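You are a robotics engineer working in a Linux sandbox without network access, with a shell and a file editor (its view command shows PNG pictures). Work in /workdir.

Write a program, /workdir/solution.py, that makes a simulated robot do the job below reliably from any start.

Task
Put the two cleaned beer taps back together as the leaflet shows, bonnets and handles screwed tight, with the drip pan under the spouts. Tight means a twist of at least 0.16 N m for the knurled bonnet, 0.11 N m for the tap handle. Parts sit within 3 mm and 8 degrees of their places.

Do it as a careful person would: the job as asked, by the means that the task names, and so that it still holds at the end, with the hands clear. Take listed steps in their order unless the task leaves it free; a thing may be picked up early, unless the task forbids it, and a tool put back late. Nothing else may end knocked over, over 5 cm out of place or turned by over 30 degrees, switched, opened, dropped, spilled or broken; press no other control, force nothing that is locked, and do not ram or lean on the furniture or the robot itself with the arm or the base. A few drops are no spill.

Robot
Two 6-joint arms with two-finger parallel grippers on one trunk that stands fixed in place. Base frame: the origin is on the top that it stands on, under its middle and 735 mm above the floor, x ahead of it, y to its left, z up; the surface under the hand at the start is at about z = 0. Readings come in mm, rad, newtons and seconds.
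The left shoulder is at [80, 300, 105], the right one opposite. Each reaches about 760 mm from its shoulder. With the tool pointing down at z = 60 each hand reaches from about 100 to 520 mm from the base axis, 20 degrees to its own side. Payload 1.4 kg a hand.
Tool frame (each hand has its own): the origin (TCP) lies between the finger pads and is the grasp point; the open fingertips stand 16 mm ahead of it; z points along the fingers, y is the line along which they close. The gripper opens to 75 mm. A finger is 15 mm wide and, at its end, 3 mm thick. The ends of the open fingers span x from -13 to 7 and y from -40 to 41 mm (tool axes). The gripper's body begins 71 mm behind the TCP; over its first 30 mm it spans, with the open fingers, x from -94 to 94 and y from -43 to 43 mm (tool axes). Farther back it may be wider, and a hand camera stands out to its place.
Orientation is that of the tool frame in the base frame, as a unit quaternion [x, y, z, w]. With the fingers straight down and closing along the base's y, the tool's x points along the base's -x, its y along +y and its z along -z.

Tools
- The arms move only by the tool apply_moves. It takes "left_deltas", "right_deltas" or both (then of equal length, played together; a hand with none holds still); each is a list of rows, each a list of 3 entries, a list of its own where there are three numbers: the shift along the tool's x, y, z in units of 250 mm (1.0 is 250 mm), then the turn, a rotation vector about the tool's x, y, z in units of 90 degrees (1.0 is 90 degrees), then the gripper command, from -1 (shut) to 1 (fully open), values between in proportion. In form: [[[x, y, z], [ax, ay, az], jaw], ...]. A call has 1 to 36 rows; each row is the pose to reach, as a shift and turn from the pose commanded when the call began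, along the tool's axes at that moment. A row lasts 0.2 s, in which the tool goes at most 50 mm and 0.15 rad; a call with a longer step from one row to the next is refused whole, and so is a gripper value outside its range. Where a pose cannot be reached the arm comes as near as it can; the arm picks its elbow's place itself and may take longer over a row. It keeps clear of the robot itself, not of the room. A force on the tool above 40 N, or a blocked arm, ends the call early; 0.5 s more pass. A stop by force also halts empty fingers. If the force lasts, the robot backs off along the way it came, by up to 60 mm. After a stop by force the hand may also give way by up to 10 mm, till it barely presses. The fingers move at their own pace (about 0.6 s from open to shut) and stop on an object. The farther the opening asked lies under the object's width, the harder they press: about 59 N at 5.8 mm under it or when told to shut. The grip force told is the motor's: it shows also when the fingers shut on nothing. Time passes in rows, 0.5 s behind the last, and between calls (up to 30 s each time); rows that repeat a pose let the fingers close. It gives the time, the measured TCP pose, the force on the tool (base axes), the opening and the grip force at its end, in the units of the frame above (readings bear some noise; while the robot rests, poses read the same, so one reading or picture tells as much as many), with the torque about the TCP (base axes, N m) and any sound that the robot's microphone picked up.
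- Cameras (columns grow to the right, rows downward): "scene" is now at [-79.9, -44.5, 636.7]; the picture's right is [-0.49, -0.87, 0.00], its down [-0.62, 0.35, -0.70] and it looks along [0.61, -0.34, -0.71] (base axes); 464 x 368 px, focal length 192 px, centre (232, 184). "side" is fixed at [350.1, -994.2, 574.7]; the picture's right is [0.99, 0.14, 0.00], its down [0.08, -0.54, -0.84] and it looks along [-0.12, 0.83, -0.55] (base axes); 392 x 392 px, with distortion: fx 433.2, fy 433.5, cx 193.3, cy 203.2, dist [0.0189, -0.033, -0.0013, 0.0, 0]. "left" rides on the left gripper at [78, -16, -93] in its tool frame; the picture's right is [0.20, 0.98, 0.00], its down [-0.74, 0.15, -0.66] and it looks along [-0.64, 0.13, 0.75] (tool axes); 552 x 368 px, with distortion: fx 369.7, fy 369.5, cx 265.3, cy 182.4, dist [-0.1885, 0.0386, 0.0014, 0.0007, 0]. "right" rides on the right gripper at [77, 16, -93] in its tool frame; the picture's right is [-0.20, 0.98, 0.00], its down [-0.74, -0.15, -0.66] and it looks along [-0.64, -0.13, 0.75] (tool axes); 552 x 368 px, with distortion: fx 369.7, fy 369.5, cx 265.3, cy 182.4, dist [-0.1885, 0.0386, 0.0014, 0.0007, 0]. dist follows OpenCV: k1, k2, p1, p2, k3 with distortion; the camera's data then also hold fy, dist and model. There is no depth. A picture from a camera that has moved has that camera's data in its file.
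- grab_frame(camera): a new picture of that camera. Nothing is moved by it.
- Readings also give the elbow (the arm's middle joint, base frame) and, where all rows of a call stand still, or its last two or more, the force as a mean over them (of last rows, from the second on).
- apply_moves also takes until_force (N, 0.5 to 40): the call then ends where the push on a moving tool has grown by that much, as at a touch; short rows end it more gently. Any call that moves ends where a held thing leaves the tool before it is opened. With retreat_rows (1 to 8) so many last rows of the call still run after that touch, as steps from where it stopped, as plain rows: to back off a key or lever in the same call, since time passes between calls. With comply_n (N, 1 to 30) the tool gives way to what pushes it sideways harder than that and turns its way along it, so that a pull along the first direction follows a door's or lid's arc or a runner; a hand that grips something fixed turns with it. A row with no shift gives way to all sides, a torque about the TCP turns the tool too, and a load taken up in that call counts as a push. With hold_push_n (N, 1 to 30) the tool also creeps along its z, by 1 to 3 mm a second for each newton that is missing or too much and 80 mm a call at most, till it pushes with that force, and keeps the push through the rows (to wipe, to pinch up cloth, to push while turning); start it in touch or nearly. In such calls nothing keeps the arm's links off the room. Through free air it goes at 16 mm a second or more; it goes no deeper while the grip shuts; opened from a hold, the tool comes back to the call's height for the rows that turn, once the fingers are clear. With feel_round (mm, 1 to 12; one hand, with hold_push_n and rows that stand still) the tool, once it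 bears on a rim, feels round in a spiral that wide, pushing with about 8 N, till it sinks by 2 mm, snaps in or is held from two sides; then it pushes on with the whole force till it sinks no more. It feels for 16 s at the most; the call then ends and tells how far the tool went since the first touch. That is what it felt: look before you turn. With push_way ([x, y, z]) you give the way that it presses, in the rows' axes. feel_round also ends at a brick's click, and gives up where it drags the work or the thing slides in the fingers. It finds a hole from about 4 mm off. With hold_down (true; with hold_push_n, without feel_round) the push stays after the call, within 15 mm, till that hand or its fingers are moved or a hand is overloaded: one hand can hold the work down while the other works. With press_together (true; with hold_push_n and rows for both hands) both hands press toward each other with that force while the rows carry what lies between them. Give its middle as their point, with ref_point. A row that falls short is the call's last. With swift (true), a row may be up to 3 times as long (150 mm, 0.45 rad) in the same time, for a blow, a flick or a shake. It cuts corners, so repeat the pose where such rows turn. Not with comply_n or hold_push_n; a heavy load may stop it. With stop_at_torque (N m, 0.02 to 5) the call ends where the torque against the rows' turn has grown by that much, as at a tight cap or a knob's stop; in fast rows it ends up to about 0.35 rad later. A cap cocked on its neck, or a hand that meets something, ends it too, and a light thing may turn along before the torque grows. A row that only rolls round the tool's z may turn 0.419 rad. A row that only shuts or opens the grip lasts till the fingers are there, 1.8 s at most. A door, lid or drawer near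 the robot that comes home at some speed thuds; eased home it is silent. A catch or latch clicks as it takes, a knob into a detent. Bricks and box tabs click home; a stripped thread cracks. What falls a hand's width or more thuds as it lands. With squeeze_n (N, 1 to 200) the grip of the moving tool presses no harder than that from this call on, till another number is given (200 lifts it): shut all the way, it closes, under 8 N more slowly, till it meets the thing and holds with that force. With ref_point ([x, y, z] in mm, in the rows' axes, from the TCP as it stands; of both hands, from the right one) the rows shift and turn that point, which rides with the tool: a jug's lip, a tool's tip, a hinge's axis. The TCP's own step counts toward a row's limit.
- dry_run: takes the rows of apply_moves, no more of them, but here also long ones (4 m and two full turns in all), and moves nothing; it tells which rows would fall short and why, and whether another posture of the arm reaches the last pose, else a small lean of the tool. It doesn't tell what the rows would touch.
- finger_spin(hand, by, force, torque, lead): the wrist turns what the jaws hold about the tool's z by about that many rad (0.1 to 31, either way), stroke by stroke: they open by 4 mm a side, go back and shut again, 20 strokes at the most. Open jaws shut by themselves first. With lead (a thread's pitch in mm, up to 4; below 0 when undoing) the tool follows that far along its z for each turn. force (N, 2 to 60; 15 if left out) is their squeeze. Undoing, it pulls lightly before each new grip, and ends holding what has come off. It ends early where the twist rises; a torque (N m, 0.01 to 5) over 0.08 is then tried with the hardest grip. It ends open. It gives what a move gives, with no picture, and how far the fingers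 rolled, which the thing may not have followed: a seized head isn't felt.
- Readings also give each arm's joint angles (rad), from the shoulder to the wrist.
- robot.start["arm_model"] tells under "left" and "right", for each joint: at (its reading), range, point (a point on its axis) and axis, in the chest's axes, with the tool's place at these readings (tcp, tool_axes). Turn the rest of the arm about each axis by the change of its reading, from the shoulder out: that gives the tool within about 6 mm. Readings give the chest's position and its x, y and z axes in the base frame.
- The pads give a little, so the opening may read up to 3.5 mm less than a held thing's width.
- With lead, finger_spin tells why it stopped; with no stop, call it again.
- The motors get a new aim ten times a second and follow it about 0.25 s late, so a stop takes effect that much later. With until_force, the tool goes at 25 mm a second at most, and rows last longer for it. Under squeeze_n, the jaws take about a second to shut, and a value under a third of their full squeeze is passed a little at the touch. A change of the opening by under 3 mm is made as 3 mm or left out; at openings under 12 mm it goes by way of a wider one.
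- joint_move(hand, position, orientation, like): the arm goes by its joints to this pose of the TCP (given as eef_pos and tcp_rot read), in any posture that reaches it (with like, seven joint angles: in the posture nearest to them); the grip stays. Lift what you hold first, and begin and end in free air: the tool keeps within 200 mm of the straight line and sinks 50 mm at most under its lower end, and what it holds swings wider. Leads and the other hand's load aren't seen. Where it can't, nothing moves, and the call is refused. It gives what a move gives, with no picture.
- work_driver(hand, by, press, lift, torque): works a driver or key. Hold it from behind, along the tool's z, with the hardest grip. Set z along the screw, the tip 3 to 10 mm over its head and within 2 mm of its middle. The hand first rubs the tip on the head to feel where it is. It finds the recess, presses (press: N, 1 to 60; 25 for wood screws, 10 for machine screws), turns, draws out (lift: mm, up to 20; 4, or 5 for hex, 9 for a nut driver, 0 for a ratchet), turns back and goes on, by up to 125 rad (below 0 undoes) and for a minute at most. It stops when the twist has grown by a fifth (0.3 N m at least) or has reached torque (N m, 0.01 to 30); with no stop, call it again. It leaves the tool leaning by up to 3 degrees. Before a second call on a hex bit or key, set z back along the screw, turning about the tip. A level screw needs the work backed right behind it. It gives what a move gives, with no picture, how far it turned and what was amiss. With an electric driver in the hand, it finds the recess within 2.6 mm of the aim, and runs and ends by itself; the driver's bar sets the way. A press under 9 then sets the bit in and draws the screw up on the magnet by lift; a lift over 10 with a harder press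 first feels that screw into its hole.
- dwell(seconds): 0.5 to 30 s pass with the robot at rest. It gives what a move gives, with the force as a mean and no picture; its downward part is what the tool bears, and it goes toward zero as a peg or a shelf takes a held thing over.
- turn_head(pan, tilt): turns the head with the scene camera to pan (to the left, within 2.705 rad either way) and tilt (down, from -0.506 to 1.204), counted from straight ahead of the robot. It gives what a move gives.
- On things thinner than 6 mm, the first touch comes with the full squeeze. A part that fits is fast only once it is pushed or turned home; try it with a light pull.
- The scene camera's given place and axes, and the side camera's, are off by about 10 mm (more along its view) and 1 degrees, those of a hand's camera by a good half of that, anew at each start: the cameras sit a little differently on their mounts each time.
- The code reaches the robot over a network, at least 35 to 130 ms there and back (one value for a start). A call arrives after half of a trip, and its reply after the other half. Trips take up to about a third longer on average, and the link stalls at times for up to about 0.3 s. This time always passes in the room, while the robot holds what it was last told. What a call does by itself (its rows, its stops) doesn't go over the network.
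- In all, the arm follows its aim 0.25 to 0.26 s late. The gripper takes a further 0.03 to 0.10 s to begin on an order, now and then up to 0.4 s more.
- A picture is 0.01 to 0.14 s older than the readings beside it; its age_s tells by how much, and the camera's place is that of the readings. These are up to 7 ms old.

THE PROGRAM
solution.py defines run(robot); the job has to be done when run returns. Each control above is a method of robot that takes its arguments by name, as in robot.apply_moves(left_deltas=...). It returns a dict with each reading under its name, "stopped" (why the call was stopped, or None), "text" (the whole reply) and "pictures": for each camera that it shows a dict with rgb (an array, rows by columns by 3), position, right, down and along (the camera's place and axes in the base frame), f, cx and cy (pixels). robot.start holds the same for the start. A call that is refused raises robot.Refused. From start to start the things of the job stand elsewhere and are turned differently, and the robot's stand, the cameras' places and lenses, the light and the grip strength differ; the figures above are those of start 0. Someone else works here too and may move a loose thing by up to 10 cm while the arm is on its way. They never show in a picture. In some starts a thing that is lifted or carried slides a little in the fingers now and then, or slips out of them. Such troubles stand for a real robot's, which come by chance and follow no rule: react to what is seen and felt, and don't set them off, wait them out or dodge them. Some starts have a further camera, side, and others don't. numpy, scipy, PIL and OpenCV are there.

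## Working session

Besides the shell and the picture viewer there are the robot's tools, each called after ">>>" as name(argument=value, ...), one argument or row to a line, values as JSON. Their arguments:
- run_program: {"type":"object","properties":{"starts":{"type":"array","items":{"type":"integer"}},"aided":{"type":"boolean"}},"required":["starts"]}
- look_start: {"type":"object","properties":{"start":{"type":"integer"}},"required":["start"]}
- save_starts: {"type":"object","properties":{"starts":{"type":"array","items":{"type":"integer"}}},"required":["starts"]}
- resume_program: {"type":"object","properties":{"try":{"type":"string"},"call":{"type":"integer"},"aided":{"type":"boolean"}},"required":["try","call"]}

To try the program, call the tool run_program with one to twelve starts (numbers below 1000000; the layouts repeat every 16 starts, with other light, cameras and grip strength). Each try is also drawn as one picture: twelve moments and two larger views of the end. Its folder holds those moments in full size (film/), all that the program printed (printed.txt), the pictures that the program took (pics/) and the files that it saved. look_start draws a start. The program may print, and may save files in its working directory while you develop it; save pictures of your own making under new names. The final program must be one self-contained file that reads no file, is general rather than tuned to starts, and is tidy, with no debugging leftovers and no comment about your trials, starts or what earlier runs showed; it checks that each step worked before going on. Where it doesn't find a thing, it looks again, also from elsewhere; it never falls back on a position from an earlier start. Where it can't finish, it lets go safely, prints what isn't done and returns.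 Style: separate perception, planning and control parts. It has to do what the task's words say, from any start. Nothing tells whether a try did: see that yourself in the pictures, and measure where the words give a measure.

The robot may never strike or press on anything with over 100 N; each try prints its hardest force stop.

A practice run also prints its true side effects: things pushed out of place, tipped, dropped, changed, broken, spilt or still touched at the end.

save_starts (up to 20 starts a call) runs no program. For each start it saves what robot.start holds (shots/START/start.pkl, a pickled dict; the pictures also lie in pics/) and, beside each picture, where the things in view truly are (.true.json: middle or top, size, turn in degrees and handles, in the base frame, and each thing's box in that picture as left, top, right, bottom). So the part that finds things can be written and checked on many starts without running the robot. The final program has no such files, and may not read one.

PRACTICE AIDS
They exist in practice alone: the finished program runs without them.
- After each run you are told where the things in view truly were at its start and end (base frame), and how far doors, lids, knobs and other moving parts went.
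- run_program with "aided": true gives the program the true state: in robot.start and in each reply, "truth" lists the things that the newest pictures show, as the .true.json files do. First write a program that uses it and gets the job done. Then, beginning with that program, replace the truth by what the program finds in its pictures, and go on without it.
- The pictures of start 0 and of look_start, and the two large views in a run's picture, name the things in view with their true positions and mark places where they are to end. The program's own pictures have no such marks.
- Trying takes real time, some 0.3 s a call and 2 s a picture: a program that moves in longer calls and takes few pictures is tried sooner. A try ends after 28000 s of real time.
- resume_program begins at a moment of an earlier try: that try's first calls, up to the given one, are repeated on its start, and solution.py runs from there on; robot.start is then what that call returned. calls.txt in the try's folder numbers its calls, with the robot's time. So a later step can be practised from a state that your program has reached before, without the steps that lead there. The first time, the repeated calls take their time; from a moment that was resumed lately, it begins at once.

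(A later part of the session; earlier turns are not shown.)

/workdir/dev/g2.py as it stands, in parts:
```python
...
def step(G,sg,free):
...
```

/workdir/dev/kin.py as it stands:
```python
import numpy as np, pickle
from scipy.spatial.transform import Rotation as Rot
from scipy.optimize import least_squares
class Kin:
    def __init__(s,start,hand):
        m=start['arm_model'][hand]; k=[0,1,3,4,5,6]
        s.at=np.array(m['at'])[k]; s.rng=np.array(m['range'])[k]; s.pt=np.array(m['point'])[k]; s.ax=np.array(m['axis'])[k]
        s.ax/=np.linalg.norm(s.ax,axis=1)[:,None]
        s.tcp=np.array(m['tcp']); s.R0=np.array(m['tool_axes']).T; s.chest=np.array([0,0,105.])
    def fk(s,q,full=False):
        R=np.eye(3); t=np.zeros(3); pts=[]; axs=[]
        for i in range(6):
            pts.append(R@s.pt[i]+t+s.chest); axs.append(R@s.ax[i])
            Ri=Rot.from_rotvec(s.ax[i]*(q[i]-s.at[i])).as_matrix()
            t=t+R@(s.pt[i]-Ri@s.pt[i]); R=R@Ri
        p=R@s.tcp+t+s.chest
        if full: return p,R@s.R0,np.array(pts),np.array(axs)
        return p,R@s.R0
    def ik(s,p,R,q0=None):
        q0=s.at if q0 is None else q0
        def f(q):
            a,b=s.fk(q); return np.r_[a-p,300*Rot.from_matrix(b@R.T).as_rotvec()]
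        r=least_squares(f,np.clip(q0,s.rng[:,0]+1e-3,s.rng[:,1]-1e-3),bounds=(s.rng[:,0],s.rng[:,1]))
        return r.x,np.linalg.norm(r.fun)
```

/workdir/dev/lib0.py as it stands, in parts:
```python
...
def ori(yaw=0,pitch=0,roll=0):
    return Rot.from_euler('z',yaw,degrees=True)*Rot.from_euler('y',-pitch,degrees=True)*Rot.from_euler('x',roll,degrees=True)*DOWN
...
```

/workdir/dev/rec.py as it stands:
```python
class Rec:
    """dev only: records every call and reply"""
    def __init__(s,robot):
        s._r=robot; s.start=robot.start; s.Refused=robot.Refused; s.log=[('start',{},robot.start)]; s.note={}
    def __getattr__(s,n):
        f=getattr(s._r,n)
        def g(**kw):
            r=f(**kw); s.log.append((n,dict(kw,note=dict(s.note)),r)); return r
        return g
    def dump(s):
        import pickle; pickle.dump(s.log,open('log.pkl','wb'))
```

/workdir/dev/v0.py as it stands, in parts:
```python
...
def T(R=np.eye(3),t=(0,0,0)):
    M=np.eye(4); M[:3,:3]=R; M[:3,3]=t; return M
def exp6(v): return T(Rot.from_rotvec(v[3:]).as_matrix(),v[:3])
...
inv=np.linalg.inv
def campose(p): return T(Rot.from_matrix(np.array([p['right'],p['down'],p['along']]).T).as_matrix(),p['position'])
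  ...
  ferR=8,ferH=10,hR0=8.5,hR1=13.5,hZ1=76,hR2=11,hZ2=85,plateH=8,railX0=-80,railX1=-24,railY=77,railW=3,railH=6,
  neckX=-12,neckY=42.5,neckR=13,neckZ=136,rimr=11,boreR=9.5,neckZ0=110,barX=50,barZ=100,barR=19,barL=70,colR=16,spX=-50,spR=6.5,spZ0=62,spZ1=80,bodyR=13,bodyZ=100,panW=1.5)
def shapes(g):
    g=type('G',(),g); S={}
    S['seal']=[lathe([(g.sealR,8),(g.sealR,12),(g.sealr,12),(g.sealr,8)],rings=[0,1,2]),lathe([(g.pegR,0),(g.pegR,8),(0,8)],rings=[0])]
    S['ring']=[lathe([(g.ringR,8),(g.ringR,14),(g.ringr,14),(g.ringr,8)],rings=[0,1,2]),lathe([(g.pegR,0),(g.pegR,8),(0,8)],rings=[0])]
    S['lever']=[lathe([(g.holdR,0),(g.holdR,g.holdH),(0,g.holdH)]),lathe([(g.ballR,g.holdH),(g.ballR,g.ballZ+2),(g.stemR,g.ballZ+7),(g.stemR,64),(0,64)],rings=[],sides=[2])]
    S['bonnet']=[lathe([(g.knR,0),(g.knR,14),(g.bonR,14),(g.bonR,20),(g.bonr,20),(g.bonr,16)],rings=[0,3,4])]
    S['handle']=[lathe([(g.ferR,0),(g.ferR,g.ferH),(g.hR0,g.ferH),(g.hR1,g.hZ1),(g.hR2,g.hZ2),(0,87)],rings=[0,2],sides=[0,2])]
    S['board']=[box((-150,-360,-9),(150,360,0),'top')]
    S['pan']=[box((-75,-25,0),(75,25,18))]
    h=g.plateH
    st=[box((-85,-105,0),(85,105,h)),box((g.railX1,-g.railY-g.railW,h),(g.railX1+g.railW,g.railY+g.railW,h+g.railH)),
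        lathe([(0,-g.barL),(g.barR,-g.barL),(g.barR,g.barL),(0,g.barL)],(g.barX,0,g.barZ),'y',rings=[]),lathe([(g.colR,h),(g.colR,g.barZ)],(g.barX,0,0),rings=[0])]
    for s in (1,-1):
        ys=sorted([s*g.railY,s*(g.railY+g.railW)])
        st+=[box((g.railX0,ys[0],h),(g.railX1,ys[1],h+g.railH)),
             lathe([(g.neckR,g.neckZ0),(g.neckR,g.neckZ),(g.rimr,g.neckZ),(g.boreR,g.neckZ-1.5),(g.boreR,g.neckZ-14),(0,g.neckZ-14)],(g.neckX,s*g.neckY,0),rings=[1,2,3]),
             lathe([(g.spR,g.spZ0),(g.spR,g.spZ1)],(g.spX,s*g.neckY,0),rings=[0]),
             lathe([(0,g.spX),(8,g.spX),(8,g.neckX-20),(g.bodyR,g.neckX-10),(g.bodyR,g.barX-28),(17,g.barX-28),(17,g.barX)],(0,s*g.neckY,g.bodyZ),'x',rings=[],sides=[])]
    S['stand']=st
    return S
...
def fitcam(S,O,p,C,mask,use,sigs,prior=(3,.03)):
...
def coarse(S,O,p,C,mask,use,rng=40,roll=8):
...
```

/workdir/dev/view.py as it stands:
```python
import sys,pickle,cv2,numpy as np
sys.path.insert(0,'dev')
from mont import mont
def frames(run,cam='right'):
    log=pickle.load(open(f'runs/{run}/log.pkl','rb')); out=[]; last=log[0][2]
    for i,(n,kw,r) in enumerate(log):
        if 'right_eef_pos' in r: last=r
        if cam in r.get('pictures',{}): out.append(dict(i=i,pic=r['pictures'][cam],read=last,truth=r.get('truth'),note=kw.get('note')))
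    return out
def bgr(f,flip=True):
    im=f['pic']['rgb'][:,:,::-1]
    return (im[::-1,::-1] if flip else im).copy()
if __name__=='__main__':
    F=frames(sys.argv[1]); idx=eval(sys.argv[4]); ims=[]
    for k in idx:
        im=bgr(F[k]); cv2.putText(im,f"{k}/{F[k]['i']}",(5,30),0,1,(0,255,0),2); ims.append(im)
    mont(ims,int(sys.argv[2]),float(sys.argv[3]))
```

View /workdir/tmp/m.png

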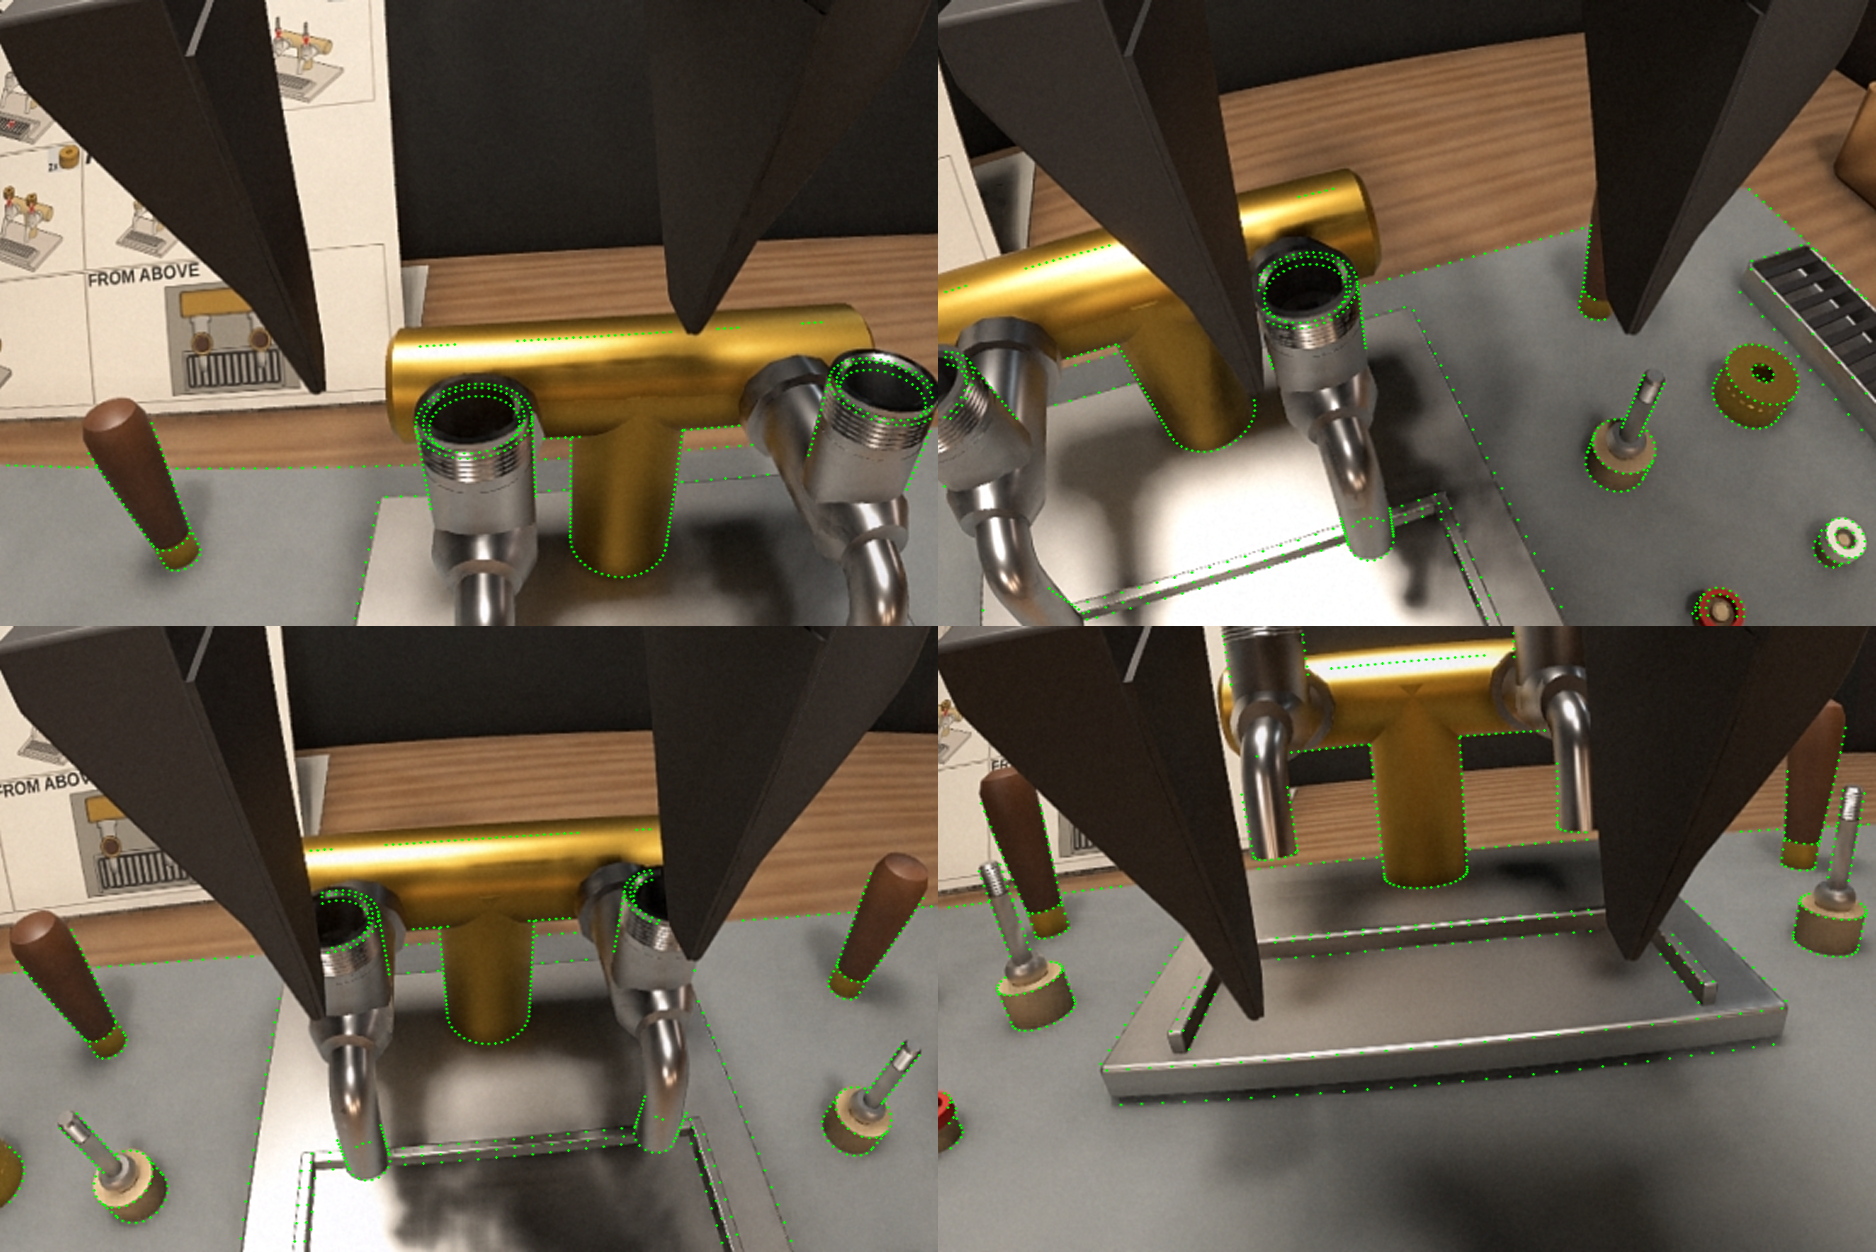

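```bash
cd /workdir; sed -i 's/st=\[box((-85,-105,0),(85,105,h))/st=[box((-85,-105,g.foot),(85,105,h))/; s/panW=1.5)/panW=1.5,foot=3)/' dev/v0.py; cat > dev/g3.py <<'EOF'
import g2
from g2 import *
G,_=pickle.load(open('tmp/g2.pkl','rb')); G.update(barR=20,barZ=97,barX=55,foot=3,plateH=13,colR=20,barL=75,railX0=-78)
S=shapes(G); use=lambda n,e:True
for f in FR:
    C=coarse(S,O,f['p'],campose(f['p']),f['mask'],use); f['C']=fitcam(S,O,f['p'],C,f['mask'],use,(4,3,2,1.3,1),(6,.05))[0]
for sg in (2,1.5,1,1,.8,.8):
    G=step(G,sg,free+['foot','neckZ'] if sg<1.5 else 'barX barZ barR neckX neckY'.split()); print(sg,np.mean([f['q'] for f in FR]))
print({k:round(float(v),2) for k,v in G.items()}); print(np.array([f['q'] for f in FR]))
pickle.dump((G,[{k:v for k,v in f.items() if k!='img'} for f in FR]),open('tmp/g3.pkl','wb'))
EOF
python3 dev/g3.py; cat > dev/g4.py <<'EOF'
from v0 import *
from kin import Kin
from scipy.optimize import least_squares
G,FR=pickle.load(open('tmp/g3.pkl','rb'))
r=np.array([-.2027,.9792,0]); a=np.array([-.6425,-.133,.7546]); MOUNT=T(Rot.from_matrix(np.array([r,np.cross(a,r),a]).T).as_matrix(),(77.15,15.62,-93.42))
def log6(E): return np.r_[E[:3,3],Rot.from_matrix(E[:3,:3]).as_rotvec()]
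for run in ('005_start1','005_start2','005_start4'):
    log=pickle.load(open(f'runs/{run}/log.pkl','rb')); K=Kin(log[0][2],'right'); F=[f for f in FR if f['run']==run and f['q']>.62]
    Q=np.array([f['read']['right_joint angles'] for f in F])[:,[0,1,3,4,5,6]]
    # joint-space difference
    D=[]
    for f,q in zip(F,Q):
        Tt=f['C']@inv(MOUNT); K.rng=K.rng+[-.2,.2]; D.append(K.ik(Tt[:3,3],Tt[:3,:3],q)[0]-q); K.rng=K.rng-[-.2,.2]
    def res(x):
        o=[]
        for f,q in zip(F,Q):
            p,R=K.fk(q+x[:6]); o.append(log6(inv(T(R,p)@MOUNT@exp6(x[6:12]))@f['C'])*[1,1,1,200,200,200])
        return np.r_[np.ravel(o),x[9:12]*100]
    s=least_squares(res,np.zeros(12),loss='soft_l1'); e=s.fun[:-3].reshape(-1,6); print(run,s.x*[1e3,1e3,1e3,1e3,1e3,1e3,1,1,1,1e3,1e3,1e3],'rms',e.std(0))
    if run!='005_start2':
      for f,q,d,ee in zip(F,Q,D,e): print(f['k'],q,(d*1e3).round(),ee.round(1))
EOF
python3 dev/g4.py
```

```text
2 0.7485549540434036
1.5 0.7547762508931265
1 0.7671662223117187
1 0.7683909165846555
0.8 0.7683793116555044
0.8 0.768524704957426
{'sealR': 8.78, 'sealr': 6.11, 'pegR': 7.38, 'ringR': 8.84, 'ringr': 4.61, 'holdR': 13.28, 'holdH': 16.01, 'stemR': 3.94, 'ballR': 8.5, 'ballZ': 19.0, 'bonR': 17.53, 'bonr': 5.31, 'knR': 17.45, 'ferR': 9.08, 'ferH': 14.52, 'hR0': 9.37, 'hR1': 14.07, 'hZ1': 76.0, 'hR2': 11.0, 'hZ2': 85.0, 'plateH': 13.07, 'railX0': -78.0, 'railX1': -22.16, 'railY': 77.52, 'railW': 3.86, 'railH': 7.06, 'neckX': -8.51, 'neckY': 47.91, 'neckR': 12.85, 'neckZ': 135.82, 'rimr': 10.62, 'boreR': 9.51, 'neckZ0': 110.0, 'barX': 55.45, 'barZ': 96.39, 'barR': 19.97, 'barL': 75.0, 'colR': 19.87, 'spX': -43.18, 'spR': 7.06, 'spZ0': 60.51, 'spZ1': 82.0, 'bodyR': 13.0, 'bodyZ': 100.0, 'panW': 1.5, 'foot': 2.9}
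[0.76 0.8  0.78 0.78 0.76 0.78 0.79 0.79 0.7  0.76 0.78 0.79 0.79 0.81 0.8  0.8  0.79 0.52 0.55 0.78 0.79 0.8  0.78 0.81 0.78 0.8  0.82 0.8  0.8  0.79 0.79 0.8  0.65 0.78 0.78 0.75 0.78 0.76 0.78
 0.76 0.77 0.76 0.76 0.74 0.75 0.76 0.77 0.77 0.79 0.76 0.78 0.77 0.8  0.79 0.79 0.77 0.78 0.77 0.77 0.79 0.79 0.79 0.79 0.75 0.77 0.81 0.79 0.78 0.8  0.77 0.8  0.76 0.76 0.77 0.73 0.8  0.74 0.77
 0.73 0.77 0.76 0.76 0.73 0.76 0.76 0.76 0.76 0.8  0.77 0.76 0.76 0.78 0.79 0.77 0.76 0.76 0.75 0.76 0.76 0.78 0.77 0.81 0.73 0.76 0.81 0.78 0.76 0.76 0.74 0.79 0.76 0.75 0.76 0.72 0.79 0.74 0.72]
005_start1 [-5.56 -6.43 13.46 11.48 -3.05 42.3   6.3  -5.06  7.38 -8.77 -5.93 -4.96] rms [2.   1.75 0.92 1.27 0.94 1.31]
0 [-1.03  0.04  1.75  1.36  1.58 -1.02] [ 18. -20.  60. -32.  -8.  67.] [ 0.2  1.3  2.  -0.3  0.4  0.8]
1 [-0.95 -0.08  1.75  1.33  1.51 -0.43] [ 22. -10.  53. -32.  -0.  77.] [ 1.  -0.8  1.   0.5  0.2  2.1]
2 [-0.69  0.17  1.49  1.41  1.56 -0.02] [ 16.   0.  34. -21.  -2.  70.] [ 1.7  0.8 -0.5  0.8  0.6  2. ]
3 [-0.63  0.32  1.34  1.36  1.56 -0.01] [ 15.   1.  32. -20.   0.  67.] [ 1.8  0.5 -0.6  0.6  0.7  1.7]
4 [-0.47  0.19  1.49  1.46  1.56 -0.01] [ 18.   0.  35. -26.   1.  69.] [ 1.9  1.   0.5 -0.2  0.4  1.3]
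5 [-0.38  0.21  1.4   1.38  1.55 -0.15] [ 14.  -5.  42. -27.   8.  69.] [ 0.3  0.3  0.1 -0.3 -0.9  1.1]
6 [-0.31  0.21  1.26  1.42  1.46 -0.49] [ 12. -21.  60. -36.   7.  64.] [-1.3 -0.2 -0.8 -0.6 -0.5  0.3]
7 [-0.12  0.17  1.47  1.46  1.56 -0.01] [ 14.  -3.  37. -26.   5.  64.] [ 0.1  1.   0.2 -0.6  0.1  0.7]
8 [-0.    0.35  1.16  1.49  1.56 -0.01] [  2.  -9.  37. -20.  -2.  48.] [-3.6  1.7 -1.8 -0.1  1.7  1.1]
9 [ 0.02  0.36  1.13  1.46  1.57 -0.01] [  8.  -8.  42. -24.   7.  58.] [-1.2  0.3 -1.  -0.2  0.1  0.7]
10 [ 0.11  0.35  1.16  1.46  1.56 -0.01] [ 11.  -5.  42. -26.  12.  60.] [-0.6  0.  -0.  -0.4 -0.5 -0. ]
11 [ 0.22  0.35  1.15  1.46  1.57 -0.  ] [ 11.  -8.  45. -29.  15.  58.] [-1.2 -0.1 -0.1 -1.  -0.8 -0.7]
12 [ 0.13  0.09  1.34  1.38  1.57 -0.  ] [ 19.  -7.  44. -28.  17.  62.] [-0.1 -0.9 -0.8 -0.6  0.1 -0.8]
13 [0.18 0.04 1.41 1.34 1.82 0.6 ] [  5.  14.  19. -14.  12.  56.] [ 0.8 -0.5 -0.8 -0.2 -0.2  0.6]
14 [ 0.07  0.02  1.44  1.33  1.32 -0.59] [ 21. -24.  61. -35.  18.  64.] [-1.4 -0.7 -1.6  0.4 -0.1 -1.9]
15 [-0.02  0.02  1.58  1.2   1.55 -0.02] [ 21.   2.  33. -24.  14.  65.] [ 0.8 -0.2 -0.3 -0.2  0.5 -0.1]
16 [-0.01 -0.14  1.77  1.    1.56 -0.02] [ 22.  10.  28. -26.  18.  66.] [ 0.7 -0.8  0.6  0.1  0.2  0.1]
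19 [ 0.15  0.1   1.49  1.45  1.57 -0.  ] [ 22.  -7.  40. -25.  14.  65.] [ 0.4 -0.  -1.  -0.9  0.  -1.2]
20 [0.48 0.2  1.37 1.41 1.56 0.  ] [ 13.  -9.  47. -27.  18.  59.] [-1.6 -1.  -0.8 -0.5 -1.  -1.4]
21 [0.66 0.26 1.29 1.34 1.56 0.  ] [ 12. -10.  48. -25.  23.  60.] [-1.8 -1.3 -1.8 -0.5 -1.9 -1.5]
22 [0.82 0.28 1.36 1.38 1.56 0.  ] [  8.  -9.  52. -29.  20.  57.] [-3.2 -1.7 -0.3 -0.2 -2.  -1.4]
23 [0.72 0.41 1.21 1.27 1.57 0.  ] [ 13.  -7.  50. -29.  19.  52.] [-1.6 -2.4 -0.9 -0.1 -0.1 -2.3]
24 [0.59 0.29 1.51 1.1  1.57 0.  ] [ 15.   4.  35. -25.  20.  55.] [-1.  -1.8 -0.1 -0.1 -0.5 -2.2]
25 [0.73 0.13 1.86 0.99 1.57 0.01] [  7.  10.  30. -24.  19.  56.] [-3.5 -0.4  0.7  0.2 -1.8 -1.4]
26 [0.87 0.2  1.81 0.89 1.56 0.01] [  6.  12.  28. -20.  21.  53.] [-4.2 -1.5  0.   1.1 -1.9 -1.9]
27 [ 0.64 -0.07  1.88  1.14  1.62  0.31] [ 17.  13.  28. -23.  20.  61.] [-0.6 -1.1  0.3 -0.6 -0.7 -1.6]
28 [ 0.21 -0.28  2.07  1.16  1.58  0.02] [ 25.   8.  32. -29.  20.  69.] [-0.6  0.6  0.8 -0.7 -0.7 -1.4]
29 [ 0.2  -0.49  2.37  0.85  1.58  0.01] [ 31.  23.  28. -39.  26.  74.] [-0.2 -0.1  1.5 -0.5 -0.4 -0.8]
30 [ 0.2  -0.7   2.42  0.82  1.58  0.01] [ 38.  22.  33. -40.  35.  77.] [-0.7 -1.3  0.9  0.  -0.4 -1. ]
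31 [-0.29 -0.06  2.01  1.17  1.6  -0.25] [ 22.   3.  35. -32.  -1.  66.] [ 0.3  1.4  1.4 -0.7  1.3  0.2]
32 [-0.43  0.    2.11  0.9   1.68  0.02] [ 20.  54. -26.  18.  -5.  67.] [ 3.7  8.6 -0.2  6.7  1.3  0.1]
33 [-0.63  0.11  2.01  0.88  1.71  0.02] [ 24.  28.  12. -16.   0.  72.] [ 4.7  1.1 -0.1  1.9  1.1  1. ]
34 [-0.63  0.11  1.86  1.02  1.71  0.04] [ 19.  21.  16. -17.  -0.  70.] [3.7 1.3 0.1 1.4 0.8 1.6]
35 [-0.55  0.4   1.54  1.07  1.71  0.04] [ 11.  19.  14. -14.   1.  66.] [2.8 0.5 0.5 1.3 0.1 1.9]
36 [-0.67  0.6   1.22  1.28  1.62 -0.6 ] [ 14.  -5.  45. -26.  -2.  55.] [ 0.8  1.9  1.6  0.8  1.7 -0.3]
37 [-0.49  0.36  1.45  1.23  1.69  0.02] [ 10.  10.  28. -24.  -1.  62.] [2.  0.1 1.  0.6 0.7 1.9]
38 [-0.3   0.03  1.6   1.3   1.69  0.06] [ 13.   6.  32. -24.   5.  63.] [1.  0.6 0.4 0.2 0.5 1.1]
005_start2 [ -2.59  -6.56   6.33   1.49   0.09 -57.58   5.54  -0.64   6.27  -5.53   0.     0.  ] rms [0.91 0.72 1.23 0.72 0.96 1.59]
005_start4 [ -7.82  -7.81 -23.29  -6.32 -35.77  27.06  -3.08  -7.99   0.43 -13.17  -1.55  -1.35] rms [3.46 1.81 2.88 0.74 0.86 1.01]
0 [-1.03  0.04  1.75  1.35  1.58 -1.02] [-32. -16.   7. -36. -43.   5.] [-0.6 -0.4  1.   0.7 -0.2  0.4]
1 [-0.95 -0.07  1.75  1.33  1.51 -0.43] [-43. -14.  11. -39. -47.  -7.] [-5.9  1.1  3.   0.9  0.8  0.6]
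2 [-0.69  0.15  1.51  1.41  1.56 -0.01] [-35. -23.  20. -49. -42.   4.] [-5.1  3.3  5.6 -0.4  1.   1.6]
3 [-0.63  0.32  1.34  1.36  1.56 -0.01] [-30. -25.  23. -46. -42.  10.] [-4.8  3.3  4.   0.5  0.3  1.6]
4 [-0.47  0.18  1.51  1.45  1.56 -0.01] [-32. -29.  26. -48. -38.  10.] [-4.3  2.3  4.3 -0.2  0.2  1.7]
5 [-0.38  0.2   1.41  1.37  1.55 -0.15] [-26. -37.  35. -50. -38.  17.] [-2.7  0.6  1.4 -0.5 -0.7  1.4]
6 [-0.31  0.21  1.28  1.42  1.46 -0.48] [-24. -45.  42. -51. -40.  20.] [-0.2 -0.  -2.  -1.  -1.3  0.6]
7 [-0.12  0.17  1.47  1.47  1.56 -0.02] [-21. -39.  37. -52. -35.  16.] [-2.   0.3  2.7 -0.8  0.3  0.6]
8 [-0.01  0.33  1.18  1.49  1.56 -0.01] [-14. -50.  57. -60. -31.  24.] [-0.7 -0.3  0.5 -0.7 -0.3  0.3]
9 [ 0.02  0.34  1.17  1.44  1.56 -0.01] [-14. -50.  55. -56. -31.  24.] [-0.8  0.1 -0.4 -0.2 -0.4  0.3]
10 [ 0.12  0.34  1.19  1.44  1.56 -0.01] [-12. -49.  56. -60. -32.  26.] [ 0.  -0.4  0.4 -0.6 -0.3  0.5]
11 [ 0.23  0.34  1.18  1.45  1.56 -0.01] [ -6. -53.  62. -63. -27.  29.] [ 1.4 -1.3 -0.1 -0.9 -0.3 -0.5]
12 [ 0.14  0.07  1.36  1.37  1.57 -0.  ] [ -5. -46.  40. -44. -30.  27.] [ 1.5  0.2 -2.1 -0.1  0.6 -0.5]
13 [0.18 0.04 1.41 1.34 1.82 0.6 ] [-11. -42.  31. -39. -29.  17.] [-3.   3.1 -0.2 -0.   1.4  0.1]
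14 [ 0.07  0.02  1.44  1.33  1.32 -0.6 ] [ -6. -50.  39. -40. -31.  31.] [ 5.9  0.6 -4.1  0.7 -0.7 -1. ]
15 [-0.01  0.01  1.57  1.2   1.56 -0.02] [-12. -43.  34. -43. -36.  18.] [-0.6  0.3 -1.9 -0.2  1.2 -0.4]
16 [-0.01 -0.14  1.77  1.01  1.57 -0.01] [-12. -42.  26. -32. -36.  22.] [-0.3  1.3 -4.2  0.4  0.6  0. ]
17 [ 0.25  0.04  1.58  1.17  1.57 -0.01] [ -6. -44.  38. -48. -28.  29.] [ 1.3 -0.3 -1.8 -1.1 -0.1 -0.2]
18 [ 0.25 -0.1   1.74  1.    1.57 -0.01] [ -5. -44.  29. -34. -27.  29.] [ 1.4  0.6 -4.7  0.3 -0.3 -0.4]
19 [ 0.15  0.1   1.49  1.45  1.57 -0.  ] [ -5. -45.  41. -54. -29.  28.] [ 1.6 -1.1  1.3 -1.7  0.5 -0.2]
20 [ 0.48  0.19  1.39  1.41  1.56 -0.01] [  4. -49.  52. -53. -23.  37.] [ 3.8 -2.6 -0.8 -0.1 -0.6 -0.9]
21 [ 0.66  0.27  1.29  1.35  1.56 -0.01] [  9. -46.  52. -53. -19.  42.] [ 5.8 -2.2 -1.6  0.5 -0.9 -1.2]
22 [ 0.82  0.29  1.35  1.38  1.56 -0.01] [ 10. -41.  49. -56. -22.  45.] [ 6.7 -2.6  0.7  0.1 -1.  -0.9]
23 [ 0.72  0.41  1.21  1.28  1.57 -0.01] [ 10. -49.  65. -62. -23.  39.] [ 6.5 -3.5 -1.6  0.7  0.2 -1.4]
24 [ 0.59  0.28  1.52  1.1   1.57 -0.01] [  9. -42.  49. -53. -21.  37.] [ 5.1 -3.5 -2.4  0.8 -0.2 -1.8]
25 [ 0.73  0.13  1.86  0.99  1.57 -0.01] [  8. -34.  34. -45. -20.  43.] [ 5.  -2.9 -1.5  0.6 -1.4 -1. ]
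26 [ 0.87  0.21  1.8   0.89  1.56 -0.01] [  9. -33.  37. -49. -18.  43.] [ 5.3 -3.3 -2.1  0.6 -1.3 -1.3]
27 [ 0.63 -0.07  1.9   1.13  1.62  0.31] [ 13. -37.  28. -39. -19.  39.] [ 2.3 -2.4 -1.4 -0.6  0.7 -1.4]
28 [ 0.21 -0.28  2.06  1.18  1.58  0.01] [ -2. -42.  23. -31. -23.  34.] [ 1.5 -1.2 -1.1 -0.4 -1.1 -0.7]
29 [ 0.2  -0.5   2.38  0.85  1.58  0.01] [ -1. -48.  17.  -8. -23.  31.] [ 0.7 -0.4 -6.1  1.9 -0.7 -1.3]
30 [ 0.2  -0.72  2.42  0.82  1.58  0.  ] [ -0. -50.   8.  -9. -22.  31.] [ 1.4  2.  -5.2 -0.4 -0.3 -0.8]
31 [-0.3  -0.07  2.01  1.17  1.59 -0.26] [-24. -35.  24. -44. -43.   8.] [-0.8 -1.   1.5 -1.   1.5  0.4]
32 [-0.45 -0.02  2.12  0.9   1.67  0.01] [-23. -28.  19. -40. -38.   4.] [-3.   0.4  0.8  0.6  1.6 -0.6]
33 [-0.64  0.1   2.02  0.88  1.7   0.02] [-27. -17.  15. -44. -44.   6.] [-2.9  0.9  2.7  1.4  1.4  0.9]
34 [-0.64  0.1   1.88  1.01  1.7   0.03] [-33. -17.  14. -48. -45.   5.] [-3.8  1.8  4.9  0.7  0.9  1.8]
35 [-0.55  0.37  1.56  1.06  1.7   0.03] [-25. -27.  29. -56. -37.  16.] [-3.2  0.7  3.6 -0.4 -0.5  1.6]
36 [-0.67  0.58  1.23  1.28  1.61 -0.6 ] [-18. -28.  34. -58. -39.  22.] [ 0.8 -0.5  2.6 -0.1 -0.9  0.7]
37 [-0.49  0.35  1.44  1.23  1.68  0.02] [-27. -29.  32. -55. -44.   6.] [-4.1  1.   3.9  0.4  1.7  1.1]
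38 [-0.32  0.01  1.62  1.29  1.68  0.05] [-31. -34.  27. -49. -40.   8.] [-3.7  1.5  3.1 -0.7  0.1  1.3]
```

```bash
cd /workdir; cat > dev/g5.py <<'EOF'
from v0 import *
from kin import Kin
G,FR=pickle.load(open('tmp/g3.pkl','rb'))
r=np.array([-.2027,.9792,0]); a=np.array([-.6425,-.133,.7546]); MOUNT=T(Rot.from_matrix(np.array([r,np.cross(a,r),a]).T).as_matrix(),(77.15,15.62,-93.42))
def log6(E): return np.r_[E[:3,3],Rot.from_matrix(E[:3,:3]).as_rotvec()]
def terms(K,q,qprev,C):
    p,R,pts,ax=K.fk(q,True); c=C[:3,3]; Rc=C[:3,:3].T
    J=np.vstack([Rc@np.cross(ax,c-pts).T,Rc@ax.T])
    masses=[(1.0,(pts[1]+pts[2])/2,2),(1.0,(pts[2]+pts[3])/2,3),(.45,pts[3],3),(.4,pts[4],4),(.8,p-110*R[:,2],6)]
    tau=np.array([sum(m*9.81e-3*np.cross(x-pts[j],[0,0,-1])@ax[j] for m,x,l in masses if j<l) for j in range(6)])
    base=np.vstack([np.c_[Rc,Rc@np.cross(np.eye(3),c-pts[0]).T],np.c_[np.zeros((3,3)),Rc]])
    L=np.array([(pts[2]-pts[1]),(pts[3]-pts[2])]); L=L/np.linalg.norm(L,axis=1)[:,None]
    mis=[]
    for j in range(1,6):
        u=np.cross(ax[j],ax[j-1]); 
        for v in ([u/np.linalg.norm(u)] if np.linalg.norm(u)>.3 else [L[j-2],np.cross(L[j-2],ax[j])]): mis.append(np.r_[Rc@np.cross(v,c-pts[j]),Rc@v])
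    qm=q-np.array([0,.1,1.6,1.2,1.57,0])
    return dict(off=(J,.03),mount=(np.eye(6),np.r_[5,5,5,.01,.01,.01]),gain=(J*qm,.02),quad=(J*qm**2,.02),sag=(J*tau,.01),base=(base,np.r_[5,5,5,.01,.01,.01]),baset=(base[:,:3],8),len=(np.vstack([Rc@L.T,np.zeros((3,2))]),3),
       back=(J*np.sign(q-qprev),.005),mis=(np.array(mis).T,.01),sgn=(J*np.tanh(tau/.05),.005))
DATA={}
for run in ('005_start1','005_start2','005_start4'):
    log=pickle.load(open(f'runs/{run}/log.pkl','rb')); K=Kin(log[0][2],'right'); F=[f for f in FR if f['run']==run]
    Q=np.array([f['read']['right_joint angles'] for f in F])[:,[0,1,3,4,5,6]]
    DATA[run]=[(terms(K,q,qp,campose(f['p'])),log6(inv(campose(f['p']))@f['C']),f['k']) for f,q,qp in zip(F,Q,np.r_[Q[:1],Q[:-1]]) if f['q']>.72]
Wt=np.array([1,1,1,200,200,200])/.4
for use in ('off mount','off mount baset','off mount base','off mount base sag','off mount base gain','off mount base len','off mount base mis','off mount base back','off mount base gain sag','off mount base gain sag len','off mount base gain sag len back','off mount base gain sag len mis','off mount base gain sag len quad','off mount base gain sag len sgn','off mount base gain sag len quad mis back sgn'):
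    use=use.split(); out=[]
    for run,D in DATA.items():
        A=np.vstack([np.hstack([t[k][0]*t[k][1] for k in use])*Wt[:,None] for t,e,_ in D]); b=np.concatenate([e*Wt for t,e,_ in D])
        x=np.linalg.solve(A.T@A+np.eye(A.shape[1]),A.T@b); e=(b-A@x).reshape(-1,6)*.4; out.append(e.std(0))
        if len(use) in (10,) or use==['off','mount','base','gain','sag']:
            i=0; s=''
            for k in use:
                n=D[0][0][k][0].shape[1]; v=x[i:i+n]*D[0][0][k][1]; i+=n; s+=f" {k} {np.where(np.abs(D[0][0][k][1]*np.ones(n))<1,v*1e3,v).round(1)}"
            print('   ',s)
    print(' '.join(use),*out)
EOF
python3 dev/g5.py
```

```text
off mount [1.8  1.01 0.92 0.69 1.05 1.38] [1.02 0.63 1.12 0.71 1.12 1.57] [3.64 1.78 2.88 0.92 1.18 1.02]
off mount baset [0.81 0.63 0.56 0.69 1.05 1.38] [0.76 0.57 0.61 0.7  1.12 1.56] [0.77 0.66 0.76 0.92 1.13 0.99]
off mount base [0.69 0.59 0.46 0.48 0.57 0.48] [0.58 0.51 0.46 0.44 0.58 0.46] [0.74 0.62 0.79 0.86 0.95 0.64]
off mount base sag [0.68 0.56 0.42 0.44 0.58 0.47] [0.59 0.47 0.41 0.4  0.57 0.45] [0.75 0.57 0.76 0.78 0.95 0.61]
off mount base gain [0.66 0.53 0.44 0.34 0.54 0.49] [0.56 0.45 0.43 0.27 0.54 0.45] [0.66 0.51 0.77 0.7  0.79 0.63]
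off mount base len [0.64 0.5  0.47 0.47 0.56 0.46] [0.53 0.43 0.48 0.43 0.57 0.44] [0.65 0.51 0.79 0.85 0.91 0.67]
off mount base mis [0.6  0.5  0.46 0.45 0.54 0.43] [0.55 0.45 0.44 0.42 0.55 0.43] [0.67 0.53 0.78 0.84 0.78 0.6 ]
off mount base back [0.49 0.5  0.33 0.42 0.4  0.31] [0.37 0.44 0.35 0.34 0.37 0.35] [0.52 0.53 0.63 0.63 0.7  0.56]
     off [ -2.6 -12.9  17.2  25.6  -1.   44.5] mount [ 6.8 -5.5  4.5 -4.  -6.3 -4.8] base [  5.9  -1.8  -6.1  -0.6 -17.6  -0.3] gain [ -0.  -15.9  -2.7  -9.7 -12.6  -2.3] sag [  0.    2.2  -2.6   3.5 -13.1   2.7]
     off [ -0.9 -14.3  20.1   2.1   4.  -49.9] mount [ 2.6  1.6  5.6  3.   5.4 -2.8] base [  1.8   2.5  -4.   -0.2 -20.2  -0.1] gain [  0.8 -18.2  -1.5  -9.8 -14.2  -2.5] sag [  0.    2.8  -2.5   3.2 -10.3  -1.1]
     off [ -6.6  -9.9   3.5 -23.5 -33.   24.9] mount [ 2.7  2.2  1.3 -7.2  0.9  2.4] base [ -8.6  -4.3  -4.5  -2.2 -11.3  -0.7] gain [ -2.3 -14.1  -2.6 -13.3 -16.2 -10.4] sag [  0.    1.8  -2.4   4.6 -17.5   0.8]
off mount base gain sag [0.66 0.51 0.43 0.33 0.54 0.47] [0.56 0.43 0.41 0.25 0.54 0.44] [0.67 0.49 0.76 0.68 0.79 0.61]
off mount base gain sag len [0.64 0.48 0.41 0.34 0.54 0.46] [0.54 0.4  0.39 0.25 0.54 0.43] [0.64 0.48 0.75 0.68 0.79 0.61]
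off mount base gain sag len back [0.46 0.37 0.25 0.32 0.38 0.28] [0.32 0.33 0.26 0.2  0.35 0.3 ] [0.43 0.43 0.57 0.55 0.63 0.53]
off mount base gain sag len mis [0.58 0.45 0.4  0.33 0.52 0.4 ] [0.54 0.39 0.39 0.24 0.53 0.39] [0.63 0.47 0.74 0.67 0.77 0.55]
off mount base gain sag len quad [0.64 0.47 0.41 0.33 0.54 0.46] [0.53 0.39 0.39 0.24 0.54 0.44] [0.66 0.49 0.74 0.64 0.78 0.57]
off mount base gain sag len sgn [0.64 0.48 0.39 0.34 0.54 0.45] [0.54 0.4  0.38 0.25 0.53 0.42] [0.64 0.48 0.72 0.69 0.79 0.6 ]
     off [-5.4  1.1  3.4 30.6  2.9 37.2] mount [ 6.2 -5.5  3.7  1.5 -4.8 -3.7] base [  6.4  -1.8  -3.8  -0.7 -17.5  -0.6] gain [ 0.8  2.7  6.7 -0.4 -4.8  1.6] sag [ 0.   0.9 -1.4  5.7 -3.   0.6] len [-2.2 -0.9] quad [ 0.6  0.5 -2.4  7.6 -6.   2.7] mis [-1.6  3.9 -0.5  1.4  2.   9.9 -9.9] back [-2.7 -0.9 -0.1 -0.8 -0.9 -1.4] sgn [0.  0.  0.1 0.6 1.  0.2]
     off [ -0.7   0.1   0.6   1.8   8.3 -53.1] mount [ 2.3  1.6  4.6  7.5  6.5 -2.9] base [  1.9   2.5  -2.   -0.6 -18.9  -0.1] gain [  1.4   2.2   8.5   0.2 -13.4  -0.6] sag [ 0.   1.2 -0.2  4.6 -5.7 -0.2] len [-2.2 -1. ] quad [ 1.8  0.8 -2.9  5.2 -2.   3.5] mis [ 0.6  0.3  0.7  2.7 -3.2  1.4 -3.2] back [-2.7 -0.9 -0.4 -0.9 -1.  -1. ] sgn [ 0.   0.   0.   0.7  2.6 -1.3]
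     off [ -5.6   8.6 -24.8 -20.5 -27.1  22.1] mount [ 2.4  1.8  0.7 -1.7  1.6  3.2] base [ -7.8  -4.2  -1.5  -2.4 -10.6  -0.6] gain [  0.1  10.7   8.3   0.9 -10.2  -6.9] sag [ 0.  -0.2  1.3  3.5 -6.3  0.1] len [-2.6 -1.5] quad [ 1.3 -3.2  0.3 23.1 -7.3 -2.1] mis [ 2.3  1.5 -1.  -0.1 -3.3  2.  -7.7] back [-2.5 -0.2  0.2 -2.4 -1.2 -2.3] sgn [ 0.   0.2 -0.7  1.   1.6 -0.1]
off mount base gain sag len quad mis back sgn [0.41 0.34 0.25 0.29 0.34 0.23] [0.32 0.3  0.24 0.19 0.29 0.29] [0.48 0.42 0.54 0.52 0.58 0.47]
```

```bash
cd /workdir
cat > dev/exp1.py <<'EOF'
def run(robot):
    robot=Rec(robot); t0=time.time()
    try: main(robot)
    finally: robot.dump(); print('real',time.time()-t0)
def main(robot):
    K=Kin(robot.start,'right'); rng=np.random.default_rng(1); I=[0,1,3,4,5,6]
    S=dict(cmd=K.at.copy(),q=K.at.copy(),jaw=1)
    def play(qs,tag='',**kw):
        p0,R0=K.fk(S['cmd']); rows=[]
        for q in qs:
            p,R=K.fk(q); rows.append([list(R0.T@(p-p0)/250),list(Rot.from_matrix(R0.T@R).as_rotvec()/(np.pi/2)),S['jaw']])
        robot.note=dict(tag=tag,qs=np.array(qs),q0=S['q'].copy(),tg=S.get('tg'))
        r=robot.apply_moves(right_deltas=rows,**kw); S['cmd']=np.array(qs[-1]); S['q']=np.array(r['right_joint angles'])[I]
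        if 'reach' in r['text'] or r['stopped']: print(tag,r['stopped'])
        return r
    def go(p,o,tag='go',**kw):
        q,e=K.ik(np.array(p,float),o.as_matrix()); assert e<.5
        n=int(np.abs(q-S['cmd']).max()/.06)+1; play([S['cmd']+(q-S['cmd'])*(i+1)/n for i in range(n)],tag,**kw); return q
    go([200,-500,160],ori(-30,10)); go([300,-400,220],ori(-10,22)); qc=go([360,-305,225],ori(0,22))
    d=np.array([6,17,18,15,11,12])*1e-3
    for strat in ('ff','ramp','dither','dither2','back'):
        for i in range(30):
            q=S['q']; st=rng.choice([0,2,4,8,14,25],6)*1e-3*rng.choice([-1,1],6); st=np.where(np.abs(q+st-qc)>.035,-st,st); tg=q+st; s=np.sign(st); S['tg']=tg
            if strat=='ff': qs=[tg+s*d]*2
            if strat=='ramp': qs=[q+s*d*.8]+[q+s*d+st*k/5 for k in range(1,6)]
            if strat=='dither': qs=[tg+d*a*(-1)**k for k,a in enumerate(np.linspace(2.2,.9,12))]+[tg]
            if strat=='dither2': qs=[tg+d*a*(-1)**(k//2) for k,a in enumerate(np.linspace(1.6,.8,20))]+[tg]
            if strat=='back': qs=[tg-d-.012]*2+[tg+d-.012*(1-k/5) for k in range(0,6)]
            play(qs,strat)
    S['jaw']=-1
    go([300,-400,200],ori(-10,20)); go([235,-450,120],ori(-35,10)); go([235,-450,50],ori(-35,10))
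    for z in list(range(45,-20,-5))+list(range(-15,50,10)): go([235,-450,z],ori(-35,10),'press')
    go([235,-450,0],ori(-35,10),'until',until_force=6)
    for i in range(2): play([S['cmd']]*3,'after')
    go([235,-450,60],ori(-35,10),'up')
    for i in range(4): play([S['cmd']+d*3*(-1)**i]*3,'probe'); S['cmd']=S['cmd']
EOF
cat dev/lib0.py dev/kin.py dev/rec.py dev/exp1.py > solution.py
```

```text
(no output)
```

>>> run_program(
  starts=[2,7],
  aided=true,
)

```text
start 2: the program crashed; ended at 92 s after 64 calls; force stops 0; side effects: none; picture: runs/007_start2/film.png
truly, at the start (base frame, mm): tap lever middle [355.0, -100.0, 42.0], turned -90.0 degrees; bearing ring middle [280.0, -35.0, 20.0], turned -90.0 degrees; tap seal middle [280.0, -420.0, 19.0], turned -90.0 degrees; tap lever middle [355.0, -420.0, 42.0], turned 0.0 degrees; bearing ring middle [280.0, -485.0, 20.0], turned -90.0 degrees; drip pan middle [350.0, -570.0, 18.0], turned 0.0 degrees; knurled bonnet middle [360.0, -20.0, 19.0], turned -90.0 degrees; tap handle middle [440.0, -60.0, 53.0], turned -90.0 degrees; knurled bonnet middle [360.0, -500.0, 19.0], turned -90.0 degrees; tap handle middle [440.0, -460.0, 53.0], turned -90.0 degrees; wash basket middle [355.0, 302.0, 50.0], turned 0.0 degrees; tap board middle [350.0, -260.0, 13.0], turned -90.0 degrees; tap stand middle [380.0, -260.0, 77.0], turned -90.0 degrees; tap leaflet middle [656.0, 5.0, 133.0], turned -90.0 degrees; small wooden bin middle [425.0, -790.0, 38.0], turned -90.0 degrees
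truly, at the end (base frame, mm): tap lever middle [355.0, -100.0, 42.0], turned -90.0 degrees; bearing ring middle [280.0, -35.0, 20.0], turned -90.0 degrees; tap lever middle [355.0, -420.0, 42.0], turned 0.0 degrees; drip pan middle [350.0, -570.0, 18.0], turned 0.0 degrees; knurled bonnet middle [360.0, -20.0, 19.0], turned -90.0 degrees; tap handle middle [440.0, -60.0, 53.0], turned -90.0 degrees; knurled bonnet middle [360.0, -500.0, 19.0], turned -90.0 degrees; tap handle middle [440.0, -460.0, 53.0], turned -90.0 degrees; wash basket middle [355.0, 302.0, 50.0], turned 0.0 degrees; tap stand middle [380.0, -260.0, 77.0], turned -90.0 degrees; tap board middle [350.0, -260.0, 13.0], turned -90.0 degrees; tap leaflet middle [656.0, 5.0, 133.0], turned -90.0 degrees
real 52.07334065437317
Traceback (most recent call last):
  File "solution.py", line 61, in run
    try: main(robot)
         ~~~~^^^^^^^
  File "solution.py", line 87, in main
    play(qs,strat)
    ~~~~^^^^^^^^^^
  File "solution.py", line 71, in play
    r=robot.apply_moves(right_deltas=rows,**kw); S['cmd']=np.array(qs[-1]); S['q']=np.array(r['right_joint angles'])[I]
  File "solution.py", line 55, in g
    r=f(**kw); s.log.append((n,dict(kw,note=dict(s.note)),r)); return r
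Refused: row 2 steps farther than a row can; nothing moved

start 7: the program crashed; ended at 93 s after 64 calls; force stops 0; side effects: none; picture: runs/007_start7/film.png
truly, at the start (base frame, mm): tap seal middle [280.0, -100.0, 19.0], turned -90.0 degrees; tap lever middle [355.0, -100.0, 42.0], turned -90.0 degrees; bearing ring middle [280.0, -35.0, 20.0], turned -90.0 degrees; tap seal middle [280.0, -420.0, 19.0], turned -90.0 degrees; tap lever middle [355.0, -420.0, 42.0], turned 0.0 degrees; bearing ring middle [280.0, -485.0, 20.0], turned -90.0 degrees; drip pan middle [350.0, -570.0, 18.0], turned 0.0 degrees; knurled bonnet middle [360.0, -20.0, 19.0], turned -90.0 degrees; tap handle middle [440.0, -60.0, 53.0], turned -90.0 degrees; knurled bonnet middle [360.0, -500.0, 19.0], turned -90.0 degrees; tap handle middle [440.0, -460.0, 53.0], turned -90.0 degrees; wash basket middle [355.0, 302.0, 50.0], turned 0.0 degrees; tap board middle [350.0, -260.0, 13.0], turned -90.0 degrees; tap stand middle [380.0, -260.0, 77.0], turned -90.0 degrees; small wooden bin middle [425.0, -790.0, 38.0], turned -90.0 degrees; tap leaflet middle [636.0, 2.0, 133.0], turned -90.0 degrees
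truly, at the end (base frame, mm): tap seal middle [280.0, -100.0, 19.0], turned -90.0 degrees; tap lever middle [355.0, -100.0, 42.0], turned -90.0 degrees; bearing ring middle [280.0, -35.0, 20.0], turned -90.0 degrees; tap seal middle [280.0, -420.0, 19.0], turned -90.0 degrees; tap lever middle [355.0, -420.0, 42.0], turned 0.0 degrees; bearing ring middle [280.0, -485.0, 20.0], turned -90.0 degrees; drip pan middle [350.0, -570.0, 18.0], turned 0.0 degrees; knurled bonnet middle [360.0, -20.0, 19.0], turned -90.0 degrees; tap handle middle [440.0, -60.0, 53.0], turned -90.0 degrees; knurled bonnet middle [360.0, -500.0, 19.0], turned -90.0 degrees; tap handle middle [440.0, -460.0, 53.0], turned -90.0 degrees; wash basket middle [355.0, 302.0, 50.0], turned 0.0 degrees; tap stand middle [380.0, -260.0, 77.0], turned -90.0 degrees; tap board middle [350.0, -260.0, 13.0], turned -90.0 degrees; tap leaflet middle [636.0, 2.0, 133.0], turned -90.0 degrees
real 52.2965886592865
Traceback (most recent call last):
  File "solution.py", line 61, in run
    try: main(robot)
         ~~~~^^^^^^^
  File "solution.py", line 87, in main
    play(qs,strat)
    ~~~~^^^^^^^^^^
  File "solution.py", line 71, in play
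    r=robot.apply_moves(right_deltas=rows,**kw); S['cmd']=np.array(qs[-1]); S['q']=np.array(r['right_joint angles'])[I]
  File "solution.py", line 55, in g
    r=f(**kw); s.log.append((n,dict(kw,note=dict(s.note)),r)); return r
Refused: row 2 steps farther than a row can; nothing moved
```

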